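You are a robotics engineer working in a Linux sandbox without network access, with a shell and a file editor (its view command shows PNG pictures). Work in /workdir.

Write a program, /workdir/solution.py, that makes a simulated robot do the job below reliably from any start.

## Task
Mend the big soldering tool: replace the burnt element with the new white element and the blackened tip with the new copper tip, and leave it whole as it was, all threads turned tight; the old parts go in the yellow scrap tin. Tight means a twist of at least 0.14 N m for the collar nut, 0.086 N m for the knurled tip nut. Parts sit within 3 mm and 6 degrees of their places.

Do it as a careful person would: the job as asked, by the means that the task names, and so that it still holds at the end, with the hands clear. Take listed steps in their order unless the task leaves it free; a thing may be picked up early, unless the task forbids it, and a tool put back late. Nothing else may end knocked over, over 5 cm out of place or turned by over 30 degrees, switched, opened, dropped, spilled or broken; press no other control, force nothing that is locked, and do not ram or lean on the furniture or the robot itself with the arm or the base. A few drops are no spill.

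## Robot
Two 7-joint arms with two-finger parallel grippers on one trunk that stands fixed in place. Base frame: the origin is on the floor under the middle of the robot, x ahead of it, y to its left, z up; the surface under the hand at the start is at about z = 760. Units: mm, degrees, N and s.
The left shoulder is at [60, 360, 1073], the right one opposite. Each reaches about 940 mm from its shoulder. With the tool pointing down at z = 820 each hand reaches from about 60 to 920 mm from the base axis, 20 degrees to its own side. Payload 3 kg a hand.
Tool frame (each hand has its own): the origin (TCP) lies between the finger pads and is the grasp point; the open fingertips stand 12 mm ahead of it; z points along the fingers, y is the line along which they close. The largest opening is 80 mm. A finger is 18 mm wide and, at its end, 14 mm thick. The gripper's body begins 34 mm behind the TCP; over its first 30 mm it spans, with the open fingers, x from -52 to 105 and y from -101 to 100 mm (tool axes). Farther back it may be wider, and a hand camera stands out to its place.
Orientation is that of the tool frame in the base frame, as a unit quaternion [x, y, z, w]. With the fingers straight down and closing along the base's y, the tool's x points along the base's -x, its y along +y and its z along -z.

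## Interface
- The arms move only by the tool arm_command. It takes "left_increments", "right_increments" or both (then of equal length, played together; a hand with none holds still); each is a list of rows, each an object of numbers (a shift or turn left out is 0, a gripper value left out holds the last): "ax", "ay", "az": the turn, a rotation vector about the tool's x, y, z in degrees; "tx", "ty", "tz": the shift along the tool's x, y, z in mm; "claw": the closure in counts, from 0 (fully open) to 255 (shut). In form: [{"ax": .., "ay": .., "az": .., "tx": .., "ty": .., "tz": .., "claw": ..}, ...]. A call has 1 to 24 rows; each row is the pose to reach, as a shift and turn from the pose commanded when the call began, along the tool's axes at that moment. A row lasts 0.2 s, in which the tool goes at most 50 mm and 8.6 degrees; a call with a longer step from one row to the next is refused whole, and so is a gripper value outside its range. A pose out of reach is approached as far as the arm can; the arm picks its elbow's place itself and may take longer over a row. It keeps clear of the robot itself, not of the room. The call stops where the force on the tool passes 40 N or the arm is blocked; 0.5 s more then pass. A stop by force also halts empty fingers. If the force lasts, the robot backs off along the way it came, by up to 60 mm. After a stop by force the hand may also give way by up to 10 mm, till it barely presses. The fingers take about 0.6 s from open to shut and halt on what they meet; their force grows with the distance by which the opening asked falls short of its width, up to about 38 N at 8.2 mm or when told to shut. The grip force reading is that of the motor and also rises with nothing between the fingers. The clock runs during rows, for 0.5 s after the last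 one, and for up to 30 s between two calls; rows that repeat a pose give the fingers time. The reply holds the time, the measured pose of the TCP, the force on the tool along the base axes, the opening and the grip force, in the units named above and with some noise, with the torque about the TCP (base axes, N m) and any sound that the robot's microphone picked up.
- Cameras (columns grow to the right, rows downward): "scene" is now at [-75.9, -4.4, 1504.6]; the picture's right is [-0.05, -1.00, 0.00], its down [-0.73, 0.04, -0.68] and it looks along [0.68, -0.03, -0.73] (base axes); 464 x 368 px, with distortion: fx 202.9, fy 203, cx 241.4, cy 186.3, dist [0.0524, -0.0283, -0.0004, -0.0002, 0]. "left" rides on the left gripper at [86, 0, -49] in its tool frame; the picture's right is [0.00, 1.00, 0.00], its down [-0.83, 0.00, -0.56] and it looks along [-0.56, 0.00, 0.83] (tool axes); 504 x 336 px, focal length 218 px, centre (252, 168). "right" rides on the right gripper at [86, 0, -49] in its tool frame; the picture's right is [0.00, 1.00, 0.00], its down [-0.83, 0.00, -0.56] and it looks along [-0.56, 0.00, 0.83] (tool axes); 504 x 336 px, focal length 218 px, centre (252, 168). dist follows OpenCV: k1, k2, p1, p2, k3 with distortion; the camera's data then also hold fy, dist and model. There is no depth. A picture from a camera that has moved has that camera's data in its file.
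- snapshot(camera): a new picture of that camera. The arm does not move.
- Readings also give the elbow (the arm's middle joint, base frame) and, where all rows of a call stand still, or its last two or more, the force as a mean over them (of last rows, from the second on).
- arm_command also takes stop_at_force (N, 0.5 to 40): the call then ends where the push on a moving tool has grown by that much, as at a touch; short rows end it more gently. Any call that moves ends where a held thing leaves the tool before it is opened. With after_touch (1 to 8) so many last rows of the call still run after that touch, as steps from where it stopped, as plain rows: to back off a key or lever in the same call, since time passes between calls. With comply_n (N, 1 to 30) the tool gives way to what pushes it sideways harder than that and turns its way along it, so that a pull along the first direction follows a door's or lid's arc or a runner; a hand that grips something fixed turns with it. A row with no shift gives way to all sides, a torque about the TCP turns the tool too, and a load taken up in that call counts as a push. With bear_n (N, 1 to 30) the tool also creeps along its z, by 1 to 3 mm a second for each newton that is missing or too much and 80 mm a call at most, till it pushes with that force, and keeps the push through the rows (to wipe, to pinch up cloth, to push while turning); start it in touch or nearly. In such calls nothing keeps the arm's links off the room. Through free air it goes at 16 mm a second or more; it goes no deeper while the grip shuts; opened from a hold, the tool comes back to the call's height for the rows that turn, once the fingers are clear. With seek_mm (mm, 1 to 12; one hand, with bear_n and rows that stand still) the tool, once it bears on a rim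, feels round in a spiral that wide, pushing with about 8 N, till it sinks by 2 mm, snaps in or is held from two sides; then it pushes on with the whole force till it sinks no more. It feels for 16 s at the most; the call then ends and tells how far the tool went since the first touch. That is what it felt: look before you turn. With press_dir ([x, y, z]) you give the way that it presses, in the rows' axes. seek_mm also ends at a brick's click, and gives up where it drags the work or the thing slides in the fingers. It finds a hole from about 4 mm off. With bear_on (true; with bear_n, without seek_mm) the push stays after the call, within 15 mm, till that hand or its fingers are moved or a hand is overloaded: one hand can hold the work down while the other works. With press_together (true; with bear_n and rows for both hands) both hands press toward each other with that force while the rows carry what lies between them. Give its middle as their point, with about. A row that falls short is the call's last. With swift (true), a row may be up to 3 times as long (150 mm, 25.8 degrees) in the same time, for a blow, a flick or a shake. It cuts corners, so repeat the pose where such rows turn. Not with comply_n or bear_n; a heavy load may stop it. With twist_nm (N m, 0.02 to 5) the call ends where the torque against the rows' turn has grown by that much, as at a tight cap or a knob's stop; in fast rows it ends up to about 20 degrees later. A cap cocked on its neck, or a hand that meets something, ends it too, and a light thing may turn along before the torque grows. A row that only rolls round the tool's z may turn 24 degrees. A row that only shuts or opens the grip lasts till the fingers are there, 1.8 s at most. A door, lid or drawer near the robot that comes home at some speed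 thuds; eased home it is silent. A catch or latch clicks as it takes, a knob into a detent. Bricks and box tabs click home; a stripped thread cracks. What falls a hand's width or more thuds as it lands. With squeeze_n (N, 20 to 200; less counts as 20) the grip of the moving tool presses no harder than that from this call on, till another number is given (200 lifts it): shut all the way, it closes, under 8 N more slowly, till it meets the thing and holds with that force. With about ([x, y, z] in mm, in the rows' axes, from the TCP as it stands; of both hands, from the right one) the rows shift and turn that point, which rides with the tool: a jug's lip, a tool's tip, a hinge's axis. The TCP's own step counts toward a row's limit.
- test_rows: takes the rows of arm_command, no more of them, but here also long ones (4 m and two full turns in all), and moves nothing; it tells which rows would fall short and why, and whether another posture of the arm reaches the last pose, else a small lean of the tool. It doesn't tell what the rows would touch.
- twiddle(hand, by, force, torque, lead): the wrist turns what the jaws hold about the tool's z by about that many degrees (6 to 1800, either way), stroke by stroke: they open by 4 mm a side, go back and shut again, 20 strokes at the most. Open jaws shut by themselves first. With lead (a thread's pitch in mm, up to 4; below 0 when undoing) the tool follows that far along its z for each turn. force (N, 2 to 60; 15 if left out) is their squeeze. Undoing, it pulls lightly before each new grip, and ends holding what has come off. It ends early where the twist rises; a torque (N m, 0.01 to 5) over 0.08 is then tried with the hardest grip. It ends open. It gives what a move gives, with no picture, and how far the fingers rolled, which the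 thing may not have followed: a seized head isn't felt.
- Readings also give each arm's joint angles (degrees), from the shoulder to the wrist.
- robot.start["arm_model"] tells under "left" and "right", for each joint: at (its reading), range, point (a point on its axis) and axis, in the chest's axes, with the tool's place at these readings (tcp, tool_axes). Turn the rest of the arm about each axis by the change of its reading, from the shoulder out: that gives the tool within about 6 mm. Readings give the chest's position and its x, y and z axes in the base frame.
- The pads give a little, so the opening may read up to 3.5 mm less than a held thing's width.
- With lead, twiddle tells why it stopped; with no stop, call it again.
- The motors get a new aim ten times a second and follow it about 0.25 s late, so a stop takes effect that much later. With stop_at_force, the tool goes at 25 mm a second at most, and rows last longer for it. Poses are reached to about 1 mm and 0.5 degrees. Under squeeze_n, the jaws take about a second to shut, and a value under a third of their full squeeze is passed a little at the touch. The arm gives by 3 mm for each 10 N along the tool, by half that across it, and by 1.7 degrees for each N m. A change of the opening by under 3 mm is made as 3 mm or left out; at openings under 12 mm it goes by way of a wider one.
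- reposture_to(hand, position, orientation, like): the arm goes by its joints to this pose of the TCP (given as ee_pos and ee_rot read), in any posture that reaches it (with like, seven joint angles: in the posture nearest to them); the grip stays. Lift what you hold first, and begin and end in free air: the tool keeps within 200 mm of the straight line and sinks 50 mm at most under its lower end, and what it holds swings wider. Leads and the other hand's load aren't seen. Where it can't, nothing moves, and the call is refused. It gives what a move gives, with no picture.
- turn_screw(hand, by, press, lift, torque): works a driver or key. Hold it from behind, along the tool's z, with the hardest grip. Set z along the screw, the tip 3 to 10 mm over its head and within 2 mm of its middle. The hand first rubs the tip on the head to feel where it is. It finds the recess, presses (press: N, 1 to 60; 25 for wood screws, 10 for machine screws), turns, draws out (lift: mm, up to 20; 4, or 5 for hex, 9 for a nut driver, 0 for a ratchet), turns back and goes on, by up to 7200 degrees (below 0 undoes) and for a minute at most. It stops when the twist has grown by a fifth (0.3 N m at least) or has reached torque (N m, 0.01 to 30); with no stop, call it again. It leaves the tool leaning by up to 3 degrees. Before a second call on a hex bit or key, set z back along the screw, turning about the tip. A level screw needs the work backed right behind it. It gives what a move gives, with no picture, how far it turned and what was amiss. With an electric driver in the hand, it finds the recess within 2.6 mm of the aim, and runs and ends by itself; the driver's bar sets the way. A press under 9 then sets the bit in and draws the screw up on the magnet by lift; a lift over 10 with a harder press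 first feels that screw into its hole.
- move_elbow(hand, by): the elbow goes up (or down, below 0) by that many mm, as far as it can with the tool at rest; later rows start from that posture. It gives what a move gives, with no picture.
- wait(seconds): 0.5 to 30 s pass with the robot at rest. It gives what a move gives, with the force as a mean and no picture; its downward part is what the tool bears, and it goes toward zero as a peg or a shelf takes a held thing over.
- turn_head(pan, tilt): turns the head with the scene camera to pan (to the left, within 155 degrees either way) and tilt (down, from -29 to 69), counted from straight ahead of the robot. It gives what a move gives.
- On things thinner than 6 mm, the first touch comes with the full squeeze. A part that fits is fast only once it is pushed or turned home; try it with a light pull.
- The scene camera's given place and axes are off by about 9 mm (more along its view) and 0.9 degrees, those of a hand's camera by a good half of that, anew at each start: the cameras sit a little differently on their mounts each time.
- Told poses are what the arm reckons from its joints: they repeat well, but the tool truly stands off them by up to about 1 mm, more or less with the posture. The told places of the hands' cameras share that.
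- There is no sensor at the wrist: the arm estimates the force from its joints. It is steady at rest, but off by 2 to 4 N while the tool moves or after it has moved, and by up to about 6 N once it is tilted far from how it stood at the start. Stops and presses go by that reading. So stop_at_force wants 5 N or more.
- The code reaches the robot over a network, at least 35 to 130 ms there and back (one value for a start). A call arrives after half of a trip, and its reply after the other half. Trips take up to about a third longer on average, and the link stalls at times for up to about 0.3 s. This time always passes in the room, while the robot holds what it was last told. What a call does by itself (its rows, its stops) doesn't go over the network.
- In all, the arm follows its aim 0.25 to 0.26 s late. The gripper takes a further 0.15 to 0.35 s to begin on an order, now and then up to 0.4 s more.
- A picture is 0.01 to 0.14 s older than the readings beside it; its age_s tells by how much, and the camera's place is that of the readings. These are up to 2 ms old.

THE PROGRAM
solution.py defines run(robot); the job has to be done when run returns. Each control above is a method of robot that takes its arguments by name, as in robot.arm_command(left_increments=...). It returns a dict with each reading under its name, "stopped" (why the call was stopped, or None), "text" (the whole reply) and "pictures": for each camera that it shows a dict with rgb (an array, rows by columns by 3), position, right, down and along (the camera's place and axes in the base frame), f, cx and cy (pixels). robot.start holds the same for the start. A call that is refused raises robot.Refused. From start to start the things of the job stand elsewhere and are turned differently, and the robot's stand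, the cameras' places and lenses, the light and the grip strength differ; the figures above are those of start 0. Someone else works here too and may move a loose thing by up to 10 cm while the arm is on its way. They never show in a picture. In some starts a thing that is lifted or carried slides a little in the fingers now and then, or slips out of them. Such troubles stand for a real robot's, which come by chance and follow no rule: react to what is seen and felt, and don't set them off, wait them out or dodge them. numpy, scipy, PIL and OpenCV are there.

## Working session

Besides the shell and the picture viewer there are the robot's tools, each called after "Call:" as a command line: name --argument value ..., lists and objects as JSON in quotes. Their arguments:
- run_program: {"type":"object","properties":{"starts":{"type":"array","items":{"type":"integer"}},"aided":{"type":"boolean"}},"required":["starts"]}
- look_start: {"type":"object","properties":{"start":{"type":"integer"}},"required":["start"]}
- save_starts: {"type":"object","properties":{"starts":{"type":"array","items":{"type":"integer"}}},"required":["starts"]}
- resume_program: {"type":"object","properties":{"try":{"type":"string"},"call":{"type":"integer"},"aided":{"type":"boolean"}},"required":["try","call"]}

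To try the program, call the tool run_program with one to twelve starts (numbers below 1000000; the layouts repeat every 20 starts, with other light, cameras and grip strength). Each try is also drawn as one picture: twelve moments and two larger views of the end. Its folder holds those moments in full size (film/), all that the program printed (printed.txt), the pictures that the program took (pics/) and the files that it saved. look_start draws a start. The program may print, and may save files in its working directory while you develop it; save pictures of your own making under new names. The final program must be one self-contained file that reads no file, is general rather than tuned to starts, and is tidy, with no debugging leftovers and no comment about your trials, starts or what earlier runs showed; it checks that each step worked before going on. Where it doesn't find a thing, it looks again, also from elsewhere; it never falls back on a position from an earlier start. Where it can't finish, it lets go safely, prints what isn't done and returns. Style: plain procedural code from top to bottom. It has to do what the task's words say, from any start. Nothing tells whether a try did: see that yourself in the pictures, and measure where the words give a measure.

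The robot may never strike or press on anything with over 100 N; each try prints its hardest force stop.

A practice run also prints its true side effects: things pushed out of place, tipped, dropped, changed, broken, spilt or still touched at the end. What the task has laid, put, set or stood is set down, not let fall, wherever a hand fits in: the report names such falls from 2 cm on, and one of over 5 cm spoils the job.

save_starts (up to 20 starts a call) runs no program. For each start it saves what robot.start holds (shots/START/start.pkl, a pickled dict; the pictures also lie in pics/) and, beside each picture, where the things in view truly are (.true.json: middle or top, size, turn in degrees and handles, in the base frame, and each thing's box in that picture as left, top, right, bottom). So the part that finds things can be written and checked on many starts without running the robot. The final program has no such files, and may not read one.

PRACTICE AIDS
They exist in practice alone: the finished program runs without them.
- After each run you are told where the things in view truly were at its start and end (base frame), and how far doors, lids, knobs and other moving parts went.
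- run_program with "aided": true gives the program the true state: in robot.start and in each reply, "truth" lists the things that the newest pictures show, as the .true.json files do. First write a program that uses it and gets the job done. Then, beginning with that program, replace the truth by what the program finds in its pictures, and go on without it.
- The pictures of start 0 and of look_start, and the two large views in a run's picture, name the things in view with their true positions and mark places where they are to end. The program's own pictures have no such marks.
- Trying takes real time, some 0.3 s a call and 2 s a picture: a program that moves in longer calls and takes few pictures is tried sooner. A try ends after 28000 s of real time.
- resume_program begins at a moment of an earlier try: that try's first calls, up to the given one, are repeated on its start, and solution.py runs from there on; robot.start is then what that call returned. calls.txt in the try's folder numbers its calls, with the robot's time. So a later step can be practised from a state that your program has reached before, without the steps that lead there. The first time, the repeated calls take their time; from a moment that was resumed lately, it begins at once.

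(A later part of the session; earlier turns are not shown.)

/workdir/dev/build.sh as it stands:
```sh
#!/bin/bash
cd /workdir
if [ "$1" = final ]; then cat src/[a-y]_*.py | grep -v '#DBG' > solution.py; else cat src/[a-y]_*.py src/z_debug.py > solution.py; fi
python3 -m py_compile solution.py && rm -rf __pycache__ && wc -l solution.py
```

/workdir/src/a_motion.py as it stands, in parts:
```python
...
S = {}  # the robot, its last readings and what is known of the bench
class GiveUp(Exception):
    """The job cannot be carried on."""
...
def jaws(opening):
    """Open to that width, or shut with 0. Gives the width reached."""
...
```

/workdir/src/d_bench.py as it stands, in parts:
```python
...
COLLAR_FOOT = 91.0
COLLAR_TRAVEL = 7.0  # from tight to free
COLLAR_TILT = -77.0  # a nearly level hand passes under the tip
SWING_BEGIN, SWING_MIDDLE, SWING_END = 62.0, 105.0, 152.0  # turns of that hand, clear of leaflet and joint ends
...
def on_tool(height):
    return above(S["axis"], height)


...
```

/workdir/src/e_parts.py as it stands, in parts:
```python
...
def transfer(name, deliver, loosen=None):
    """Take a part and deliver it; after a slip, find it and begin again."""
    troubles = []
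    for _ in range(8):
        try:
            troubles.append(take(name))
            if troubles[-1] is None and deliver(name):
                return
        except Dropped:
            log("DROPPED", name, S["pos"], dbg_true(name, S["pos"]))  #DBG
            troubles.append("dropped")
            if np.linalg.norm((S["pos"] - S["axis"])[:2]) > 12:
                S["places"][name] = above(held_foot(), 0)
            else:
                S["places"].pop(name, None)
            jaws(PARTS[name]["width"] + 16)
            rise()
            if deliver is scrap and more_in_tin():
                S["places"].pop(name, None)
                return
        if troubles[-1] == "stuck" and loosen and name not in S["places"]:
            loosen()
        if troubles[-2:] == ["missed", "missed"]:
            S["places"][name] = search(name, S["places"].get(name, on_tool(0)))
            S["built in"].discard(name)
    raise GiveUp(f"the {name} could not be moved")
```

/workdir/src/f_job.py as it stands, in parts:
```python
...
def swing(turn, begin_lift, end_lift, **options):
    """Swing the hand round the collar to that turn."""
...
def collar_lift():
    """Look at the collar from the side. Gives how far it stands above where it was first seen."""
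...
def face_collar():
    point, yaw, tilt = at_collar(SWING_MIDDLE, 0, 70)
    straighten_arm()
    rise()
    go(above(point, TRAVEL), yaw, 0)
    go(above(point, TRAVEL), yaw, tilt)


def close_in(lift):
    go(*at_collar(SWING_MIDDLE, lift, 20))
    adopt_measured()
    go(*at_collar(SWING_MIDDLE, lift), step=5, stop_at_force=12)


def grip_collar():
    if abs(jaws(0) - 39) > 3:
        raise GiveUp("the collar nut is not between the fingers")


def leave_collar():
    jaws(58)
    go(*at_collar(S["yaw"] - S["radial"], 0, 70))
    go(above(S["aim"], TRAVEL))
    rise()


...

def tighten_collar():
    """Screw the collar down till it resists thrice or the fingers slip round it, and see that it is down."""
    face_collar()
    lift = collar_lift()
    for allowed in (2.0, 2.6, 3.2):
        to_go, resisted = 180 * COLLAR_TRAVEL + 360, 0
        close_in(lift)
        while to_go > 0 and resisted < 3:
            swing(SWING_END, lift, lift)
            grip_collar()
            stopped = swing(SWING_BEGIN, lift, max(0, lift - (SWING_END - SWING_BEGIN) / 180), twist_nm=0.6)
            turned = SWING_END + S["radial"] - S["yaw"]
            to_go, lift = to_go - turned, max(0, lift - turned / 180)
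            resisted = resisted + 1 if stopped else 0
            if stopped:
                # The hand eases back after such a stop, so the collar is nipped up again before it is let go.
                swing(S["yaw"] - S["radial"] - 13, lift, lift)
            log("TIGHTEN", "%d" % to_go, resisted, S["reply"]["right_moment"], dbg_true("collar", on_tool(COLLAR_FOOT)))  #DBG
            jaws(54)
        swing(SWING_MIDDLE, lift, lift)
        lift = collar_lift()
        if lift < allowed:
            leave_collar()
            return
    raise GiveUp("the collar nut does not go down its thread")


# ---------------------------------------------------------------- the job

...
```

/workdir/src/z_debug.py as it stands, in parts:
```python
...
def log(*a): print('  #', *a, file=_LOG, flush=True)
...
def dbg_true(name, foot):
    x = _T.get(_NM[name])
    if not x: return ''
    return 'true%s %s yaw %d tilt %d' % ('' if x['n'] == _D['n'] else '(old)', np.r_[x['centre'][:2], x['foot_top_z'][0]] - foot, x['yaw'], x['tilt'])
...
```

```bash
cd /workdir; mkdir -p old/src_042; cp src/*.py old/src_042/; python3 - <<'E'
p='src/f_job.py'; s=open(p).read()
a=s.index('def tighten_collar():'); b=s.index('# ---------------------------------------------------------------- the job')
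s=s[:a]+'''def tightening_stroke(angle, lift):
    """Turn the collar down by that angle, or till the fingers slip round it. Gives the twist that it stood."""
    swing(SWING_END, lift, lift)
    grip_collar()
    swing(SWING_END - angle, lift, max(0, lift - angle / 180))
    twist = S["reply"]["right_moment"][2]
    jaws(54)
    log("TIGHTEN", angle, "%.2f" % (twist - S["reply"]["right_moment"][2]), dbg_true("collar", on_tool(COLLAR_FOOT)))  #DBG
    return twist - S["reply"]["right_moment"][2]


def tighten_collar():
    """Screw the collar down the whole of its thread and nip it up. Feel and see that it is tight."""
    face_collar()
    lift, to_go = collar_lift(), COLLAR_TRAVEL + 0.5
    for _ in range(4):
        close_in(lift)
        for done in np.arange(0, to_go, 0.5):
            tightening_stroke(SWING_END - SWING_BEGIN, max(0, lift - done))
        twist = np.median([tightening_stroke(25, 0) for _ in range(3)])
        swing(SWING_MIDDLE, 0, 0)
        lift = collar_lift()
        if twist > COLLAR_TIGHT and lift < 3:
            leave_collar()
            return
        to_go = lift + 1
    raise GiveUp("the collar nut does not come tight")


'''+s[b:]
open(p,'w').write(s)
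p='src/d_bench.py'; s=open(p).read()
s=s.replace('COLLAR_TILT = -77.0','COLLAR_TIGHT = 0.2  # N m, with a margin for the noise of the reading\nCOLLAR_TILT = -77.0')
open(p,'w').write(s)
p='src/e_parts.py'; s=open(p).read()
s=s.replace('''        if troubles[-1] == "stuck" and loosen and name not in S["places"]:
            loosen()
''','''        if troubles[-1] == "stuck" and name not in S["places"]:
            if deliver is build_in:  # it has slipped onto its seat, and its thread has caught
                S["built in"].add(name)
                return
            if loosen:
                loosen()
''')
open(p,'w').write(s)
E
dev/build.sh; grep -n "build_in\|places\"\].pop" src/*.py
```

```text
1288 solution.py
src/e_parts.py:61:    S["places"].pop(name, None)
src/e_parts.py:140:def build_in(name):
src/e_parts.py:238:                S["places"].pop(name, None)
src/e_parts.py:242:                S["places"].pop(name, None)
src/e_parts.py:245:            if deliver is build_in:  # it has slipped onto its seat, and its thread has caught
src/f_job.py:159:            transfer("head", build_in)
src/f_job.py:203:        ("fit the white element", transfer, "new element", build_in),
src/f_job.py:205:        ("put back the spacer", transfer, "spacer", build_in),
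src/f_job.py:206:        ("put back barrel, shield and collar", transfer, "barrel", build_in),
src/f_job.py:207:        ("fit the copper tip", transfer, "new tip", build_in),
src/f_job.py:208:        ("put back the sleeve", transfer, "sleeve", build_in),
src/f_job.py:209:        ("put back the tip nut", transfer, "tip nut", build_in),
```

Call:
run_program --starts '[128,140,141,142,143,145,151,155]' --aided true

```text
start 128: the program ran to its end; ended at 1258 s after 797 calls; force stops 0; side effects: none; picture: runs/043_start128/film.png
truly, at the start (base frame, mm): steel barrel middle [450.0, -150.0, 907.0], turned -90.0 degrees; vented heat shield middle [450.0, -150.0, 894.0], turned -90.0 degrees; copper tip middle [480.0, -10.0, 790.0], turned 90.0 degrees; tip sleeve middle [450.0, -150.0, 949.0], turned -90.0 degrees; white element middle [480.0, -50.0, 793.0], turned 90.0 degrees; collar nut middle [450.0, -150.0, 867.0], turned -90.0 degrees; knurled tip nut middle [450.0, -150.0, 936.0], turned -90.0 degrees; blackened tip middle [450.0, -150.0, 951.0], turned -90.0 degrees; scrap top [421.0, 60.0, 764.0], turned 89.0 degrees; dispenser cold tap lever middle [651.0, 125.0, 1021.0], turned to -0.0 degrees (shut 0.0, open 25.0); dispenser hot tap lever middle [651.0, 235.0, 1021.0], turned to -0.0 degrees (shut 0.0, open 25.0); white water dispenser middle [768.0, 180.0, 1056.0], turned 90.0 degrees; soldering tool leaflet middle [654.0, -177.0, 888.0], turned -90.0 degrees
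truly, at the end (base frame, mm): ceramic spacer middle [450.0, -150.0, 868.0], turned -119.0 degrees; steel barrel middle [390.0, -280.0, 791.0], turned 130.0 degrees; vented heat shield middle [390.0, -281.0, 778.0], turned 133.0 degrees; copper tip middle [390.0, -280.0, 835.0], turned -35.0 degrees; tip sleeve middle [390.0, -280.0, 833.0], turned 135.0 degrees; white element middle [450.0, -150.0, 883.0], turned 84.0 degrees; collar nut middle [390.0, -280.0, 776.0], turned 61.0 degrees; knurled tip nut middle [390.0, -280.0, 820.0], turned -96.0 degrees; burnt element middle [394.0, 61.0, 770.0], turned -173.0 degrees; blackened tip middle [431.0, 73.0, 769.0], turned 2.0 degrees; scrap top [421.0, 60.0, 764.0], turned 89.0 degrees; soldering tool leaflet middle [654.0, -177.0, 888.0], turned -90.0 degrees; dispenser cold tap lever middle [651.0, 125.0, 1021.0], turned to -0.0 degrees (shut 0.0, open 25.0); yellow scrap tin middle [421.0, 60.0, 771.0], turned 89.0 degrees; dispenser hot tap lever middle [651.0, 235.0, 1021.0], turned to -0.0 degrees (shut 0.0, open 25.0)
truly, parts that move: dispenser cold tap lever turns from 0 (shut) to 25 (open) degrees: -0 at the start, -0 to -0 on the way, -0 at the end; dispenser hot tap lever turns from 0 (shut) to 25 (open) degrees: -0 at the start, -0 to -0 on the way, -0 at the end
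Stopped because the white element is not in its socket. Not done: tighten the collar nut; take the hand clear.

start 140: the program ran to its end; ended at 1294 s after 822 calls; force stops 0; side effects: none; picture: runs/043_start140/film.png
truly, at the start (base frame, mm): steel barrel middle [566.0, -141.0, 907.0], turned -135.0 degrees; vented heat shield middle [566.0, -141.0, 894.0], turned -135.0 degrees; copper tip middle [686.0, -64.0, 790.0], turned 45.0 degrees; tip sleeve middle [566.0, -141.0, 949.0], turned -135.0 degrees; white element middle [658.0, -92.0, 793.0], turned 45.0 degrees; collar nut middle [566.0, -141.0, 867.0], turned -135.0 degrees; knurled tip nut middle [566.0, -141.0, 936.0], turned -135.0 degrees; blackened tip middle [566.0, -141.0, 951.0], turned -135.0 degrees; scrap top [534.0, -53.0, 764.0], turned 58.0 degrees; soldering tool leaflet middle [691.0, -305.0, 888.0], turned -135.0 degrees; yellow scrap tin middle [534.0, -53.0, 771.0], turned 58.0 degrees; dispenser cold tap lever middle [902.0, -89.0, 1021.0], turned to -0.0 degrees (shut 0.0, open 25.0)
truly, at the end (base frame, mm): steel barrel middle [565.0, -142.0, 907.0], turned -104.0 degrees; vented heat shield middle [565.0, -142.0, 894.0], turned -51.0 degrees; copper tip middle [565.0, -142.0, 951.0], turned 62.0 degrees; tip sleeve middle [566.0, -142.0, 949.0], turned -113.0 degrees; white element middle [566.0, -141.0, 883.0], turned -57.0 degrees; collar nut middle [566.0, -141.0, 867.0], turned 127.0 degrees; knurled tip nut middle [565.0, -142.0, 936.0], turned 43.0 degrees; burnt element middle [518.0, -48.0, 770.0], turned 154.0 degrees; blackened tip middle [544.0, -42.0, 769.0], turned -32.0 degrees; scrap top [534.0, -53.0, 764.0], turned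 57.0 degrees; yellow scrap tin middle [534.0, -53.0, 771.0], turned 57.0 degrees; dispenser cold tap lever middle [902.0, -89.0, 1021.0], turned to -0.0 degrees (shut 0.0, open 25.0); soldering tool leaflet middle [691.0, -305.0, 888.0], turned -135.0 degrees
truly, parts that move: dispenser cold tap lever turns from 0 (shut) to 25 (open) degrees: -0 at the start, -0 to -0 on the way, -0 at the end; dispenser hot tap lever turns from 0 (shut) to 25 (open) degrees: -0 at the start, -0 to -0 on the way, -0 at the end
The soldering tool is mended, with both nuts tight.

start 141: the program ran to its end; ended at 1522 s after 903 calls; force stops 0; side effects: none; picture: runs/043_start141/film.png
truly, at the start (base frame, mm): steel barrel middle [495.0, -71.0, 907.0], turned -135.0 degrees; vented heat shield middle [495.0, -71.0, 894.0], turned -135.0 degrees; copper tip middle [615.0, 7.0, 790.0], turned 45.0 degrees; tip sleeve middle [495.0, -71.0, 949.0], turned -135.0 degrees; white element middle [587.0, -21.0, 793.0], turned 45.0 degrees; collar nut middle [495.0, -71.0, 867.0], turned -135.0 degrees; knurled tip nut middle [495.0, -71.0, 936.0], turned -135.0 degrees; blackened tip middle [495.0, -71.0, 951.0], turned -135.0 degrees; scrap top [547.0, 71.0, 764.0], turned -7.0 degrees; soldering tool leaflet middle [620.0, -234.0, 888.0], turned -135.0 degrees; dispenser cold tap lever middle [832.0, -19.0, 1021.0], turned to -0.0 degrees (shut 0.0, open 25.0); yellow scrap tin middle [547.0, 71.0, 771.0], turned -7.0 degrees; dispenser hot tap lever middle [909.0, 59.0, 1021.0], turned to -0.0 degrees (shut 0.0, open 25.0)
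truly, at the end (base frame, mm): vented heat shield middle [495.0, -71.0, 894.0], turned -89.0 degrees; copper tip middle [496.0, -71.0, 951.0], turned 95.0 degrees; tip sleeve middle [495.0, -71.0, 949.0], turned -98.0 degrees; white element middle [495.0, -71.0, 883.0], turned -36.0 degrees; collar nut middle [495.0, -71.0, 867.0], turned 112.0 degrees; knurled tip nut middle [495.0, -70.0, 936.0], turned 55.0 degrees; burnt element middle [530.0, 72.0, 770.0], turned 83.0 degrees; blackened tip middle [537.0, 87.0, 769.0], turned 61.0 degrees; scrap top [547.0, 71.0, 764.0], turned -7.0 degrees; yellow scrap tin middle [547.0, 71.0, 771.0], turned -7.0 degrees; soldering tool leaflet middle [620.0, -234.0, 888.0], turned -135.0 degrees
truly, parts that move: dispenser cold tap lever turns from 0 (shut) to 25 (open) degrees: -0 at the start, -0 to -0 on the way, -0 at the end; dispenser hot tap lever turns from 0 (shut) to 25 (open) degrees: -0 at the start, -0 to -0 on the way, -0 at the end
Stopped because the collar nut does not come tight. Not done: tighten the collar nut; take the hand clear.

start 142: the program ran to its end; ended at 1348 s after 863 calls; force stops 0; side effects: none; picture: runs/043_start142/film.png
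truly, at the start (base frame, mm): steel barrel middle [450.0, -50.0, 907.0], turned -90.0 degrees; vented heat shield middle [450.0, -50.0, 894.0], turned -90.0 degrees; copper tip middle [480.0, 90.0, 790.0], turned 90.0 degrees; tip sleeve middle [450.0, -50.0, 949.0], turned -90.0 degrees; white element middle [480.0, 50.0, 793.0], turned 90.0 degrees; collar nut middle [450.0, -50.0, 867.0], turned -90.0 degrees; knurled tip nut middle [450.0, -50.0, 936.0], turned -90.0 degrees; blackened tip middle [450.0, -50.0, 951.0], turned -90.0 degrees; scrap top [409.0, 143.0, 764.0], turned -96.0 degrees; dispenser cold tap lever middle [651.0, 225.0, 1021.0], turned to -0.0 degrees (shut 0.0, open 25.0); dispenser hot tap lever middle [651.0, 335.0, 1021.0], turned to -0.0 degrees (shut 0.0, open 25.0); white water dispenser middle [768.0, 280.0, 1056.0], turned 90.0 degrees; soldering tool leaflet middle [654.0, -77.0, 888.0], turned -90.0 degrees; yellow scrap tin middle [409.0, 143.0, 771.0], turned -96.0 degrees
truly, at the end (base frame, mm): steel barrel middle [450.0, -50.0, 907.0], turned -53.0 degrees; vented heat shield middle [450.0, -51.0, 894.0], turned -47.0 degrees; copper tip middle [450.0, -50.0, 951.0], turned 103.0 degrees; tip sleeve middle [451.0, -50.0, 949.0], turned -48.0 degrees; white element middle [450.0, -50.0, 883.0], turned -3.0 degrees; collar nut middle [450.0, -50.0, 867.0], turned -18.0 degrees; knurled tip nut middle [450.0, -50.0, 936.0], turned 95.0 degrees; burnt element middle [418.0, 139.0, 770.0], turned -11.0 degrees; blackened tip middle [405.0, 160.0, 769.0], turned 2.0 degrees; scrap top [409.0, 143.0, 764.0], turned -96.0 degrees; dispenser hot tap lever middle [651.0, 335.0, 1021.0], turned to -0.0 degrees (shut 0.0,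 open 25.0); dispenser cold tap lever middle [651.0, 225.0, 1021.0], turned to -0.0 degrees (shut 0.0, open 25.0); soldering tool leaflet middle [654.0, -77.0, 888.0], turned -90.0 degrees; yellow scrap tin middle [409.0, 143.0, 771.0], turned -96.0 degrees; white water dispenser middle [768.0, 280.0, 1056.0], turned 90.0 degrees
truly, parts that move: dispenser cold tap lever turns from 0 (shut) to 25 (open) degrees: -0 at the start, -0 to -0 on the way, -0 at the end; dispenser hot tap lever turns from 0 (shut) to 25 (open) degrees: -0 at the start, -0 to -0 on the way, -0 at the end
The soldering tool is mended, with both nuts tight.

start 143: the program ran to its end; ended at 1335 s after 814 calls; force stops 0; side effects: none; picture: runs/043_start143/film.png
truly, at the start (base frame, mm): steel barrel middle [636.0, -142.0, 907.0], turned -135.0 degrees; vented heat shield middle [636.0, -142.0, 894.0], turned -135.0 degrees; copper tip middle [757.0, -64.0, 790.0], turned 45.0 degrees; tip sleeve middle [636.0, -142.0, 949.0], turned -135.0 degrees; white element middle [728.0, -92.0, 793.0], turned 45.0 degrees; collar nut middle [636.0, -142.0, 867.0], turned -135.0 degrees; knurled tip nut middle [636.0, -142.0, 936.0], turned -135.0 degrees; blackened tip middle [636.0, -142.0, 951.0], turned -135.0 degrees; scrap top [701.0, 20.0, 764.0], turned -135.0 degrees; soldering tool leaflet middle [761.0, -305.0, 888.0], turned -135.0 degrees; yellow scrap tin middle [701.0, 20.0, 771.0], turned -135.0 degrees
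truly, at the end (base frame, mm): steel barrel middle [637.0, -142.0, 907.0], turned -97.0 degrees; vented heat shield middle [636.0, -141.0, 894.0], turned -103.0 degrees; copper tip middle [637.0, -141.0, 951.0], turned 76.0 degrees; tip sleeve middle [637.0, -141.0, 949.0], turned -86.0 degrees; white element middle [636.0, -142.0, 883.0], turned -52.0 degrees; collar nut middle [636.0, -142.0, 867.0], turned -45.0 degrees; knurled tip nut middle [637.0, -142.0, 936.0], turned 40.0 degrees; burnt element middle [698.0, 33.0, 770.0], turned 153.0 degrees; blackened tip middle [717.0, 30.0, 769.0], turned -57.0 degrees; scrap top [701.0, 20.0, 764.0], turned -135.0 degrees; yellow scrap tin middle [701.0, 20.0, 771.0], turned -135.0 degrees; soldering tool leaflet middle [761.0, -305.0, 888.0], turned -135.0 degrees
truly, parts that move: dispenser cold tap lever turns from 0 (shut) to 25 (open) degrees: -0 at the start, -0 to -0 on the way, -0 at the end; dispenser hot tap lever turns from 0 (shut) to 25 (open) degrees: -0 at the start, -0 to -0 on the way, -0 at the end
The soldering tool is mended, with both nuts tight.

start 145: the program ran to its end; ended at 1336 s after 843 calls; force stops 0; side effects: none; picture: runs/043_start145/film.png
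truly, at the start (base frame, mm): steel barrel middle [530.0, -35.0, 907.0], turned -135.0 degrees; vented heat shield middle [530.0, -35.0, 894.0], turned -135.0 degrees; copper tip middle [651.0, 42.0, 790.0], turned 45.0 degrees; tip sleeve middle [530.0, -35.0, 949.0], turned -135.0 degrees; white element middle [622.0, 14.0, 793.0], turned 45.0 degrees; collar nut middle [530.0, -35.0, 867.0], turned -135.0 degrees; knurled tip nut middle [530.0, -35.0, 936.0], turned -135.0 degrees; blackened tip middle [530.0, -35.0, 951.0], turned -135.0 degrees; scrap top [523.0, 73.0, 764.0], turned -174.0 degrees; soldering tool leaflet middle [655.0, -199.0, 888.0], turned -135.0 degrees; dispenser cold tap lever middle [867.0, 17.0, 1021.0], turned to -0.0 degrees (shut 0.0, open 25.0); dispenser hot tap lever middle [945.0, 95.0, 1021.0], turned to -0.0 degrees (shut 0.0, open 25.0); yellow scrap tin middle [523.0, 73.0, 771.0], turned -174.0 degrees
truly, at the end (base frame, mm): vented heat shield middle [531.0, -35.0, 894.0], turned -80.0 degrees; copper tip middle [531.0, -35.0, 951.0], turned 63.0 degrees; tip sleeve middle [531.0, -36.0, 949.0], turned -103.0 degrees; white element middle [530.0, -35.0, 883.0], turned -36.0 degrees; collar nut middle [530.0, -35.0, 867.0], turned 39.0 degrees; knurled tip nut middle [531.0, -35.0, 936.0], turned 62.0 degrees; burnt element middle [531.0, 101.0, 770.0], turned 105.0 degrees; blackened tip middle [509.0, 78.0, 769.0], turned 59.0 degrees; scrap top [523.0, 74.0, 764.0], turned -174.0 degrees; yellow scrap tin middle [523.0, 74.0, 771.0], turned -174.0 degrees; soldering tool leaflet middle [655.0, -199.0, 888.0], turned -135.0 degrees
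truly, parts that move: dispenser cold tap lever turns from 0 (shut) to 25 (open) degrees: -0 at the start, -0 to -0 on the way, -0 at the end; dispenser hot tap lever turns from 0 (shut) to 25 (open) degrees: -0 at the start, -0 to -0 on the way, -0 at the end
The soldering tool is mended, with both nuts tight.

start 151: the program ran to its end; ended at 1318 s after 825 calls; force stops 0; side effects: none; picture: runs/043_start151/film.png
truly, at the start (base frame, mm): steel barrel middle [530.0, -177.0, 907.0], turned -135.0 degrees; vented heat shield middle [530.0, -177.0, 894.0], turned -135.0 degrees; copper tip middle [651.0, -99.0, 790.0], turned 45.0 degrees; tip sleeve middle [530.0, -177.0, 949.0], turned -135.0 degrees; white element middle [622.0, -127.0, 793.0], turned 45.0 degrees; collar nut middle [530.0, -177.0, 867.0], turned -135.0 degrees; knurled tip nut middle [530.0, -177.0, 936.0], turned -135.0 degrees; blackened tip middle [530.0, -177.0, 951.0], turned -135.0 degrees; scrap top [572.0, -37.0, 764.0], turned -33.0 degrees; soldering tool leaflet middle [655.0, -340.0, 888.0], turned -135.0 degrees; dispenser cold tap lever middle [867.0, -124.0, 1021.0], turned to -0.0 degrees (shut 0.0, open 25.0); dispenser hot tap lever middle [945.0, -47.0, 1021.0], turned to -0.0 degrees (shut 0.0, open 25.0); yellow scrap tin middle [572.0, -37.0, 771.0], turned -33.0 degrees
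truly, at the end (base frame, mm): steel barrel middle [530.0, -176.0, 907.0], turned -106.0 degrees; vented heat shield middle [531.0, -177.0, 894.0], turned -151.0 degrees; copper tip middle [531.0, -177.0, 951.0], turned 56.0 degrees; tip sleeve middle [531.0, -176.0, 949.0], turned -104.0 degrees; white element middle [530.0, -177.0, 883.0], turned -39.0 degrees; collar nut middle [530.0, -177.0, 867.0], turned 85.0 degrees; knurled tip nut middle [530.0, -176.0, 936.0], turned 40.0 degrees; burnt element middle [588.0, -15.0, 770.0], turned -127.0 degrees; blackened tip middle [559.0, -30.0, 769.0], turned 58.0 degrees; scrap top [572.0, -37.0, 764.0], turned -33.0 degrees; yellow scrap tin middle [572.0, -37.0, 771.0], turned -33.0 degrees; dispenser cold tap lever middle [867.0, -124.0, 1021.0], turned to -0.0 degrees (shut 0.0, open 25.0); soldering tool leaflet middle [655.0, -340.0, 888.0], turned -135.0 degrees
truly, parts that move: dispenser cold tap lever turns from 0 (shut) to 25 (open) degrees: -0 at the start, -0 to -0 on the way, -0 at the end; dispenser hot tap lever turns from 0 (shut) to 25 (open) degrees: -0 at the start, -0 to -0 on the way, -0 at the end
The soldering tool is mended, with both nuts tight.

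start 155: the program ran to its end; ended at 1510 s after 924 calls; force stops 2, the hardest at 40 N; side effects: none; picture: runs/043_start155/film.png
truly, at the start (base frame, mm): steel barrel middle [566.0, -71.0, 907.0], turned -135.0 degrees; vented heat shield middle [566.0, -71.0, 894.0], turned -135.0 degrees; copper tip middle [686.0, 7.0, 790.0], turned 45.0 degrees; tip sleeve middle [566.0, -71.0, 949.0], turned -135.0 degrees; white element middle [658.0, -21.0, 793.0], turned 45.0 degrees; collar nut middle [566.0, -71.0, 867.0], turned -135.0 degrees; knurled tip nut middle [566.0, -71.0, 936.0], turned -135.0 degrees; blackened tip middle [566.0, -71.0, 951.0], turned -135.0 degrees; scrap top [631.0, 91.0, 764.0], turned -135.0 degrees; soldering tool leaflet middle [691.0, -234.0, 888.0], turned -135.0 degrees; yellow scrap tin middle [631.0, 91.0, 771.0], turned -135.0 degrees; dispenser cold tap lever middle [902.0, -18.0, 1021.0], turned to -0.0 degrees (shut 0.0, open 25.0)
truly, at the end (base frame, mm): steel barrel middle [566.0, -71.0, 907.0], turned 79.0 degrees; vented heat shield middle [566.0, -71.0, 894.0], turned 76.0 degrees; copper tip middle [566.0, -71.0, 951.0], turned 144.0 degrees; tip sleeve middle [566.0, -71.0, 949.0], turned -21.0 degrees; white element middle [566.0, -71.0, 883.0], turned -152.0 degrees; collar nut middle [566.0, -71.0, 867.0], turned -164.0 degrees; knurled tip nut middle [566.0, -71.0, 938.0], turned 47.0 degrees; burnt element middle [616.0, 96.0, 770.0], turned 137.0 degrees; blackened tip middle [652.0, 95.0, 769.0], turned 156.0 degrees; scrap top [631.0, 91.0, 764.0], turned -135.0 degrees; yellow scrap tin middle [631.0, 91.0, 771.0], turned -135.0 degrees; soldering tool leaflet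 middle [691.0, -234.0, 888.0], turned -135.0 degrees
truly, parts that move: dispenser cold tap lever turns from 0 (shut) to 25 (open) degrees: -0 at the start, -0 to -0 on the way, -0 at the end; dispenser hot tap lever turns from 0 (shut) to 25 (open) degrees: -0 at the start, -0 to -0 on the way, -0 at the end
Stopped because the collar nut does not come tight. Not done: tighten the collar nut; take the hand clear.
```

```bash
cd /workdir; for s in 128 140 141 142 143 145 151 155; do echo == $s; grep "TIGHTEN" runs/043_start$s/log.txt | awk '{printf "%s/%s ", $3, $4}'; echo; grep "COLLAR\|# NUT" runs/043_start$s/log.txt | awk '{printf "%s %s; ", $2,$3}'; echo; done
```

```text
== 128

COLLAR 87.7; NUT 1.5; NUT -1.1; COLLAR 92.0; 
== 140
90.0/0.02 90.0/-0.05 90.0/0.02 90.0/-0.05 90.0/-0.03 90.0/-0.01 90.0/0.01 90.0/-0.06 90.0/0.00 90.0/-0.24 90.0/-0.06 90.0/-0.11 90.0/0.08 90.0/0.19 90.0/0.33 25/0.76 25/0.43 25/0.90 
COLLAR 88.8; NUT 0.1; COLLAR 94.1; COLLAR 97.8; COLLAR 88.2; 
== 141
90.0/0.07 90.0/0.08 90.0/0.07 90.0/0.04 90.0/-0.04 90.0/-0.01 90.0/0.05 90.0/-0.09 90.0/0.01 90.0/-0.01 90.0/-0.03 90.0/0.24 90.0/-0.02 90.0/0.21 90.0/0.34 25/0.07 25/0.32 25/0.04 90.0/0.32 90.0/0.46 90.0/0.23 90.0/0.32 25/0.03 25/0.10 25/0.17 90.0/0.16 90.0/0.62 25/0.23 25/0.15 25/0.19 90.0/0.38 90.0/0.47 90.0/0.45 25/0.13 25/0.13 25/0.21 
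COLLAR 89.4; NUT 0.9; COLLAR 95.1; COLLAR 96.2; COLLAR 90.0; COLLAR 89.4; COLLAR 89.8; COLLAR 89.4; 
== 142
90.0/-0.04 90.0/-0.13 90.0/0.10 90.0/-0.01 90.0/-0.02 90.0/0.00 90.0/-0.03 90.0/-0.04 90.0/-0.16 90.0/0.02 90.0/-0.01 90.0/-0.13 90.0/0.03 90.0/0.32 90.0/0.38 25/0.77 25/0.51 25/0.66 
COLLAR 91.2; NUT -1.2; COLLAR 95.7; COLLAR 98.3; COLLAR 91.3; 
== 143
90.0/0.09 90.0/0.27 90.0/0.24 90.0/0.10 90.0/0.22 90.0/0.21 90.0/-0.03 90.0/0.07 90.0/0.02 90.0/-0.02 90.0/0.17 90.0/-0.17 90.0/0.03 90.0/0.72 90.0/0.79 25/0.58 25/0.84 25/0.80 
COLLAR 88.6; NUT 0.8; COLLAR 96.8; COLLAR 98.1; COLLAR 88.4; 
== 145
90.0/0.07 90.0/0.07 90.0/0.00 90.0/-0.04 90.0/0.00 90.0/-0.20 90.0/-0.07 90.0/0.05 90.0/0.26 90.0/0.08 90.0/0.07 90.0/0.02 90.0/0.15 90.0/0.22 90.0/0.49 25/0.30 25/0.52 25/0.35 
COLLAR 91.0; NUT 0.4; COLLAR 95.5; COLLAR 96.2; COLLAR 90.1; 
== 151
90.0/0.00 90.0/-0.03 90.0/-0.01 90.0/-0.02 90.0/0.05 90.0/-0.05 90.0/-0.06 90.0/0.08 90.0/0.18 90.0/0.02 90.0/0.04 90.0/0.08 90.0/-0.01 90.0/0.19 90.0/0.72 25/0.66 25/0.79 25/0.68 
COLLAR 87.1; NUT 0.4; COLLAR 92.8; COLLAR 94.3; COLLAR 86.9; 
== 155
90.0/0.02 90.0/-0.08 90.0/-0.01 90.0/-0.04 90.0/-0.14 90.0/-0.02 90.0/0.01 90.0/-0.06 90.0/-0.11 90.0/0.00 90.0/0.07 90.0/0.10 90.0/-0.06 90.0/0.20 90.0/0.18 25/0.17 25/0.11 25/0.02 90.0/0.39 90.0/0.20 25/-0.01 25/0.18 25/0.28 90.0/0.31 90.0/0.28 25/-0.06 25/0.24 25/0.01 90.0/0.01 90.0/0.02 25/-0.12 25/0.19 25/0.15 
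COLLAR 89.7; NUT 1.2; COLLAR 96.2; COLLAR 95.6; COLLAR 88.8; COLLAR 88.6; COLLAR 89.0; COLLAR 88.6; 
```

```bash
cd /workdir; grep -n "press_element\|heard" runs/043_start128/log.txt | tail -40 | cut -c1-200
```

```text
47:     | heard: pop
470:     | heard: snap
473:     | heard: pop
557:353 over_tool<press_element<run p 448.2,-149.6,965.3 y35 t0 e -0.5,0,-0.1 er 0,-0.1,0.3 F 0.9,-0.5,-1.1 M -0.03,0.15,-0.03 w 23.8 g 0.1 J 45,-9,-17,146,-4,43,-4
558:354 over_tool<press_element<run p 448.2,-149.6,965.3 y35 t0 e -0.5,0,-0.1 er 0,-0.1,0.3 F 0.9,-0.5,-1.2 M -0.02,0.16,-0.02 w 23.8 g 0.0 J 45,-9,-17,146,-4,43,-4
559:355 jaws<press_element<run p 448.2,-149.6,965.3 y35 t0 e -0.5,0,-0.1 er 0,-0.1,0.3 F 0.8,-0.5,-1.2 M -0.03,0.15,-0.02 w 0.0 g 22.7 J 45,-9,-17,146,-4,43,-4
560:356 settle<press_element<run p 448.1,-149.8,942 y35 t0 e -0.6,-0.2,-0.4 er 0,-0.1,0.2 F -0.1,0.6,-0.3 M -0.08,-0.07,0.07 w 0.0 g 22.9 J 45,-6,-17,147,-3,39,-5
561:357 settle<press_element<run p 449.2,-149.8,941.9 y35 t0 e 0.5,-0.2,-0.5 er 0,-0.1,0.2 F 0.1,0.1,-0.4 M -0.01,0.02,0.11 w 0.0 g 23.0 J 45,-6,-17,147,-3,39,-5
562:358 settle<press_element<run p 448.3,-149.8,943.1 y35 t0 e -0.4,-0.2,0.7 er -0.1,-0.1,-0.3 F 0.2,0.8,-1.4 M -0.08,-0.01,0.04 w 0.0 g 22.7 J 45,-7,-17,147,-3,39,-4
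563:359 settle<press_element<run p 448.8,-149.2,942.9 y35 t0 e 0.1,0.4,0.5 er -0.1,-0.1,-0.2 F -0.2,0.8,-1.6 M -0.06,-0.08,0.08 w 0.0 g 22.3 J 45,-6,-17,147,-3,39,-4
564:360 press_element<run p 449.5,-148.8,929.3 y35 t0 e 0.8,0.8,0 er 0,0.3,0.1 F 0.2,1.5,-0.9 M -0.24,0.02,0.21 w 0.0 g 23.2 J 45,-4,-17,147,-2,37,-5 stop_at_force=5
566:361 press_element<run p 450.1,-148.9,928 y35 t0 e 1.4,0.7,0 er 0,-0.1,-0 F 0.8,2,1.3 M -0.27,-0.04,0.08 w 0.0 g 22.8 J 45,-4,-17,147,-2,36,-5 stop_at_force=31
567:     | heard: snap
570:362 press_element<run p 449.6,-149.1,957.3 y35 t0 e 0.9,0.5,-0.1 er 0,-0.1,-0 F -0.1,-0.9,-1.5 M 0,-0.06,-0.03 w 0.0 g 22.8 J 44,-8,-16,146,-3,41,-4
670:     | heard: pop
994:     | heard: snap
1029:     | heard: pop
1225:785 over_tool<press_element<close_up p 447.9,-148.9,1038.3 y35 t0 e -0.8,0.7,-0.1 er -0.3,0.3,0.4 F 0.3,-0.5,-0.5 M 0.01,-0.23,0.13 w 35.8 g 0.1 J 13,-16,15,141,5,55,-11
1226:786 over_tool<press_element<close_up p 447.9,-148.9,1038 y35 t0 e -0.8,0.7,-0.4 er -0.2,0.2,0.4 F 0.5,-0.6,-0.8 M 0.04,-0.14,0.01 w 35.8 g 0.0 J 13,-16,15,141,5,55,-11
1227:787 jaws<press_element<close_up p 447.9,-148.9,1038 y35 t0 e -0.8,0.7,-0.4 er -0.2,0.2,0.4 F 0.6,-0.7,-0.8 M 0.05,-0.14,0.01 w 0.0 g 23.2 J 13,-16,15,141,5,55,-11
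1228:788 settle<press_element<close_up p 447.7,-148.8,942 y35 t0 e -1,0.8,-0.4 er -0.3,0.1,0.4 F 0.7,0.1,-1.2 M -0.08,-0.02,0.06 w 0.0 g 22.8 J 13,-6,16,147,2,39,-9
1229:789 settle<press_element<close_up p 449.2,-149.6,941.8 y35 t0 e 0.5,0,-0.6 er 0.3,0.1,-0.1 F -0.1,-0.2,-0.9 M 0,-0.14,0.13 w 0.0 g 22.6 J 13,-6,16,147,3,39,-9
1230:790 settle<press_element<close_up p 449,-150.1,943.2 y35 t0 e 0.3,-0.5,0.8 er -0.3,-0.2,-0.1 F -0.1,-0.4,-1 M 0.13,-0.07,0.11 w 0.0 g 23.2 J 13,-6,16,147,2,39,-8
1231:791 settle<press_element<close_up p 447.9,-149.1,942.2 y35 t0 e -0.8,0.5,-0.2 er -0.1,-0.1,-0.1 F 0,-0.1,-1.1 M 0.02,-0.17,0.18 w 0.0 g 22.7 J 13,-6,16,147,2,39,-8
1232:792 press_element<close_up<run p 448.7,-149.3,927.7 y35 t0 e 0,0.3,1.3 er -0.1,-0.3,-0.1 F 0.3,0.2,2.4 M -0.15,-0.09,0.09 w 0.0 g 22.8 J 13,-4,16,148,2,36,-8 stop_at_force=5
1235:     | heard: snap
```

```bash
cd /workdir; grep -n "STEP\|DROPPED\|STUCK\|MISSED\|CAUGHT\|# NUT\|40 N\|overload\|leant\|HOLD\|GIVEUP" runs/043_start155/log.txt | cut -c1-200
```

```text
1:  # STEP find the tool and the parts
38:  # STEP undo the tip nut
136:  # STEP take off the tip nut
155:  # HOLD tip nut 0.0 0.26
176:  # STEP take off the sleeve
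198:  # HOLD sleeve 0.8 0.27
219:  # STEP scrap the blackened tip
259:  # STEP undo the collar nut
349:     | stopped in row 4 (right hand): the force on the tool passed its limit at 40 N (the readings are from after the
370:  # STEP lift off barrel, shield and collar
399:  # HOLD barrel 0.7 0.26
422:  # STEP take off the spacer
448:  # HOLD spacer 0.5 0.36
469:  # STEP scrap the burnt element
512:  # STEP fit the white element
539:  # HOLD new element -3.5 0.06
564:  # STEP push the element home
581:  # STEP put back the spacer
609:  # HOLD spacer 0.9 0.15
631:  # CAUGHT spacer 11.7
645:  # STEP put back barrel, shield and collar
677:  # HOLD barrel 0.3 0.29
709:  # STEP fit the copper tip
738:  # HOLD new tip -0.4 0.10
758:  # STEP put back the sleeve
786:  # HOLD sleeve 0.4 0.34
809:  # STEP put back the tip nut
827:  # MISSED tip nut None 0.0
873:  # HOLD tip nut 0.0 0.26
903:  # STEP tighten the tip nut
1053:  # NUT 1.2 0.29 true [0.4 1.2 0.5] yaw 46 tilt 0
1054:  # STEP tighten the collar nut
1077:     | stopped in row 4 (right hand): the force on the tool passed its limit at 40 N (the readings are from after the
1108:  # HOLD head 1.7 0.20
1173:  # HOLD head -0.6 0.25
1426:  # GIVEUP the collar nut does not come tight
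```

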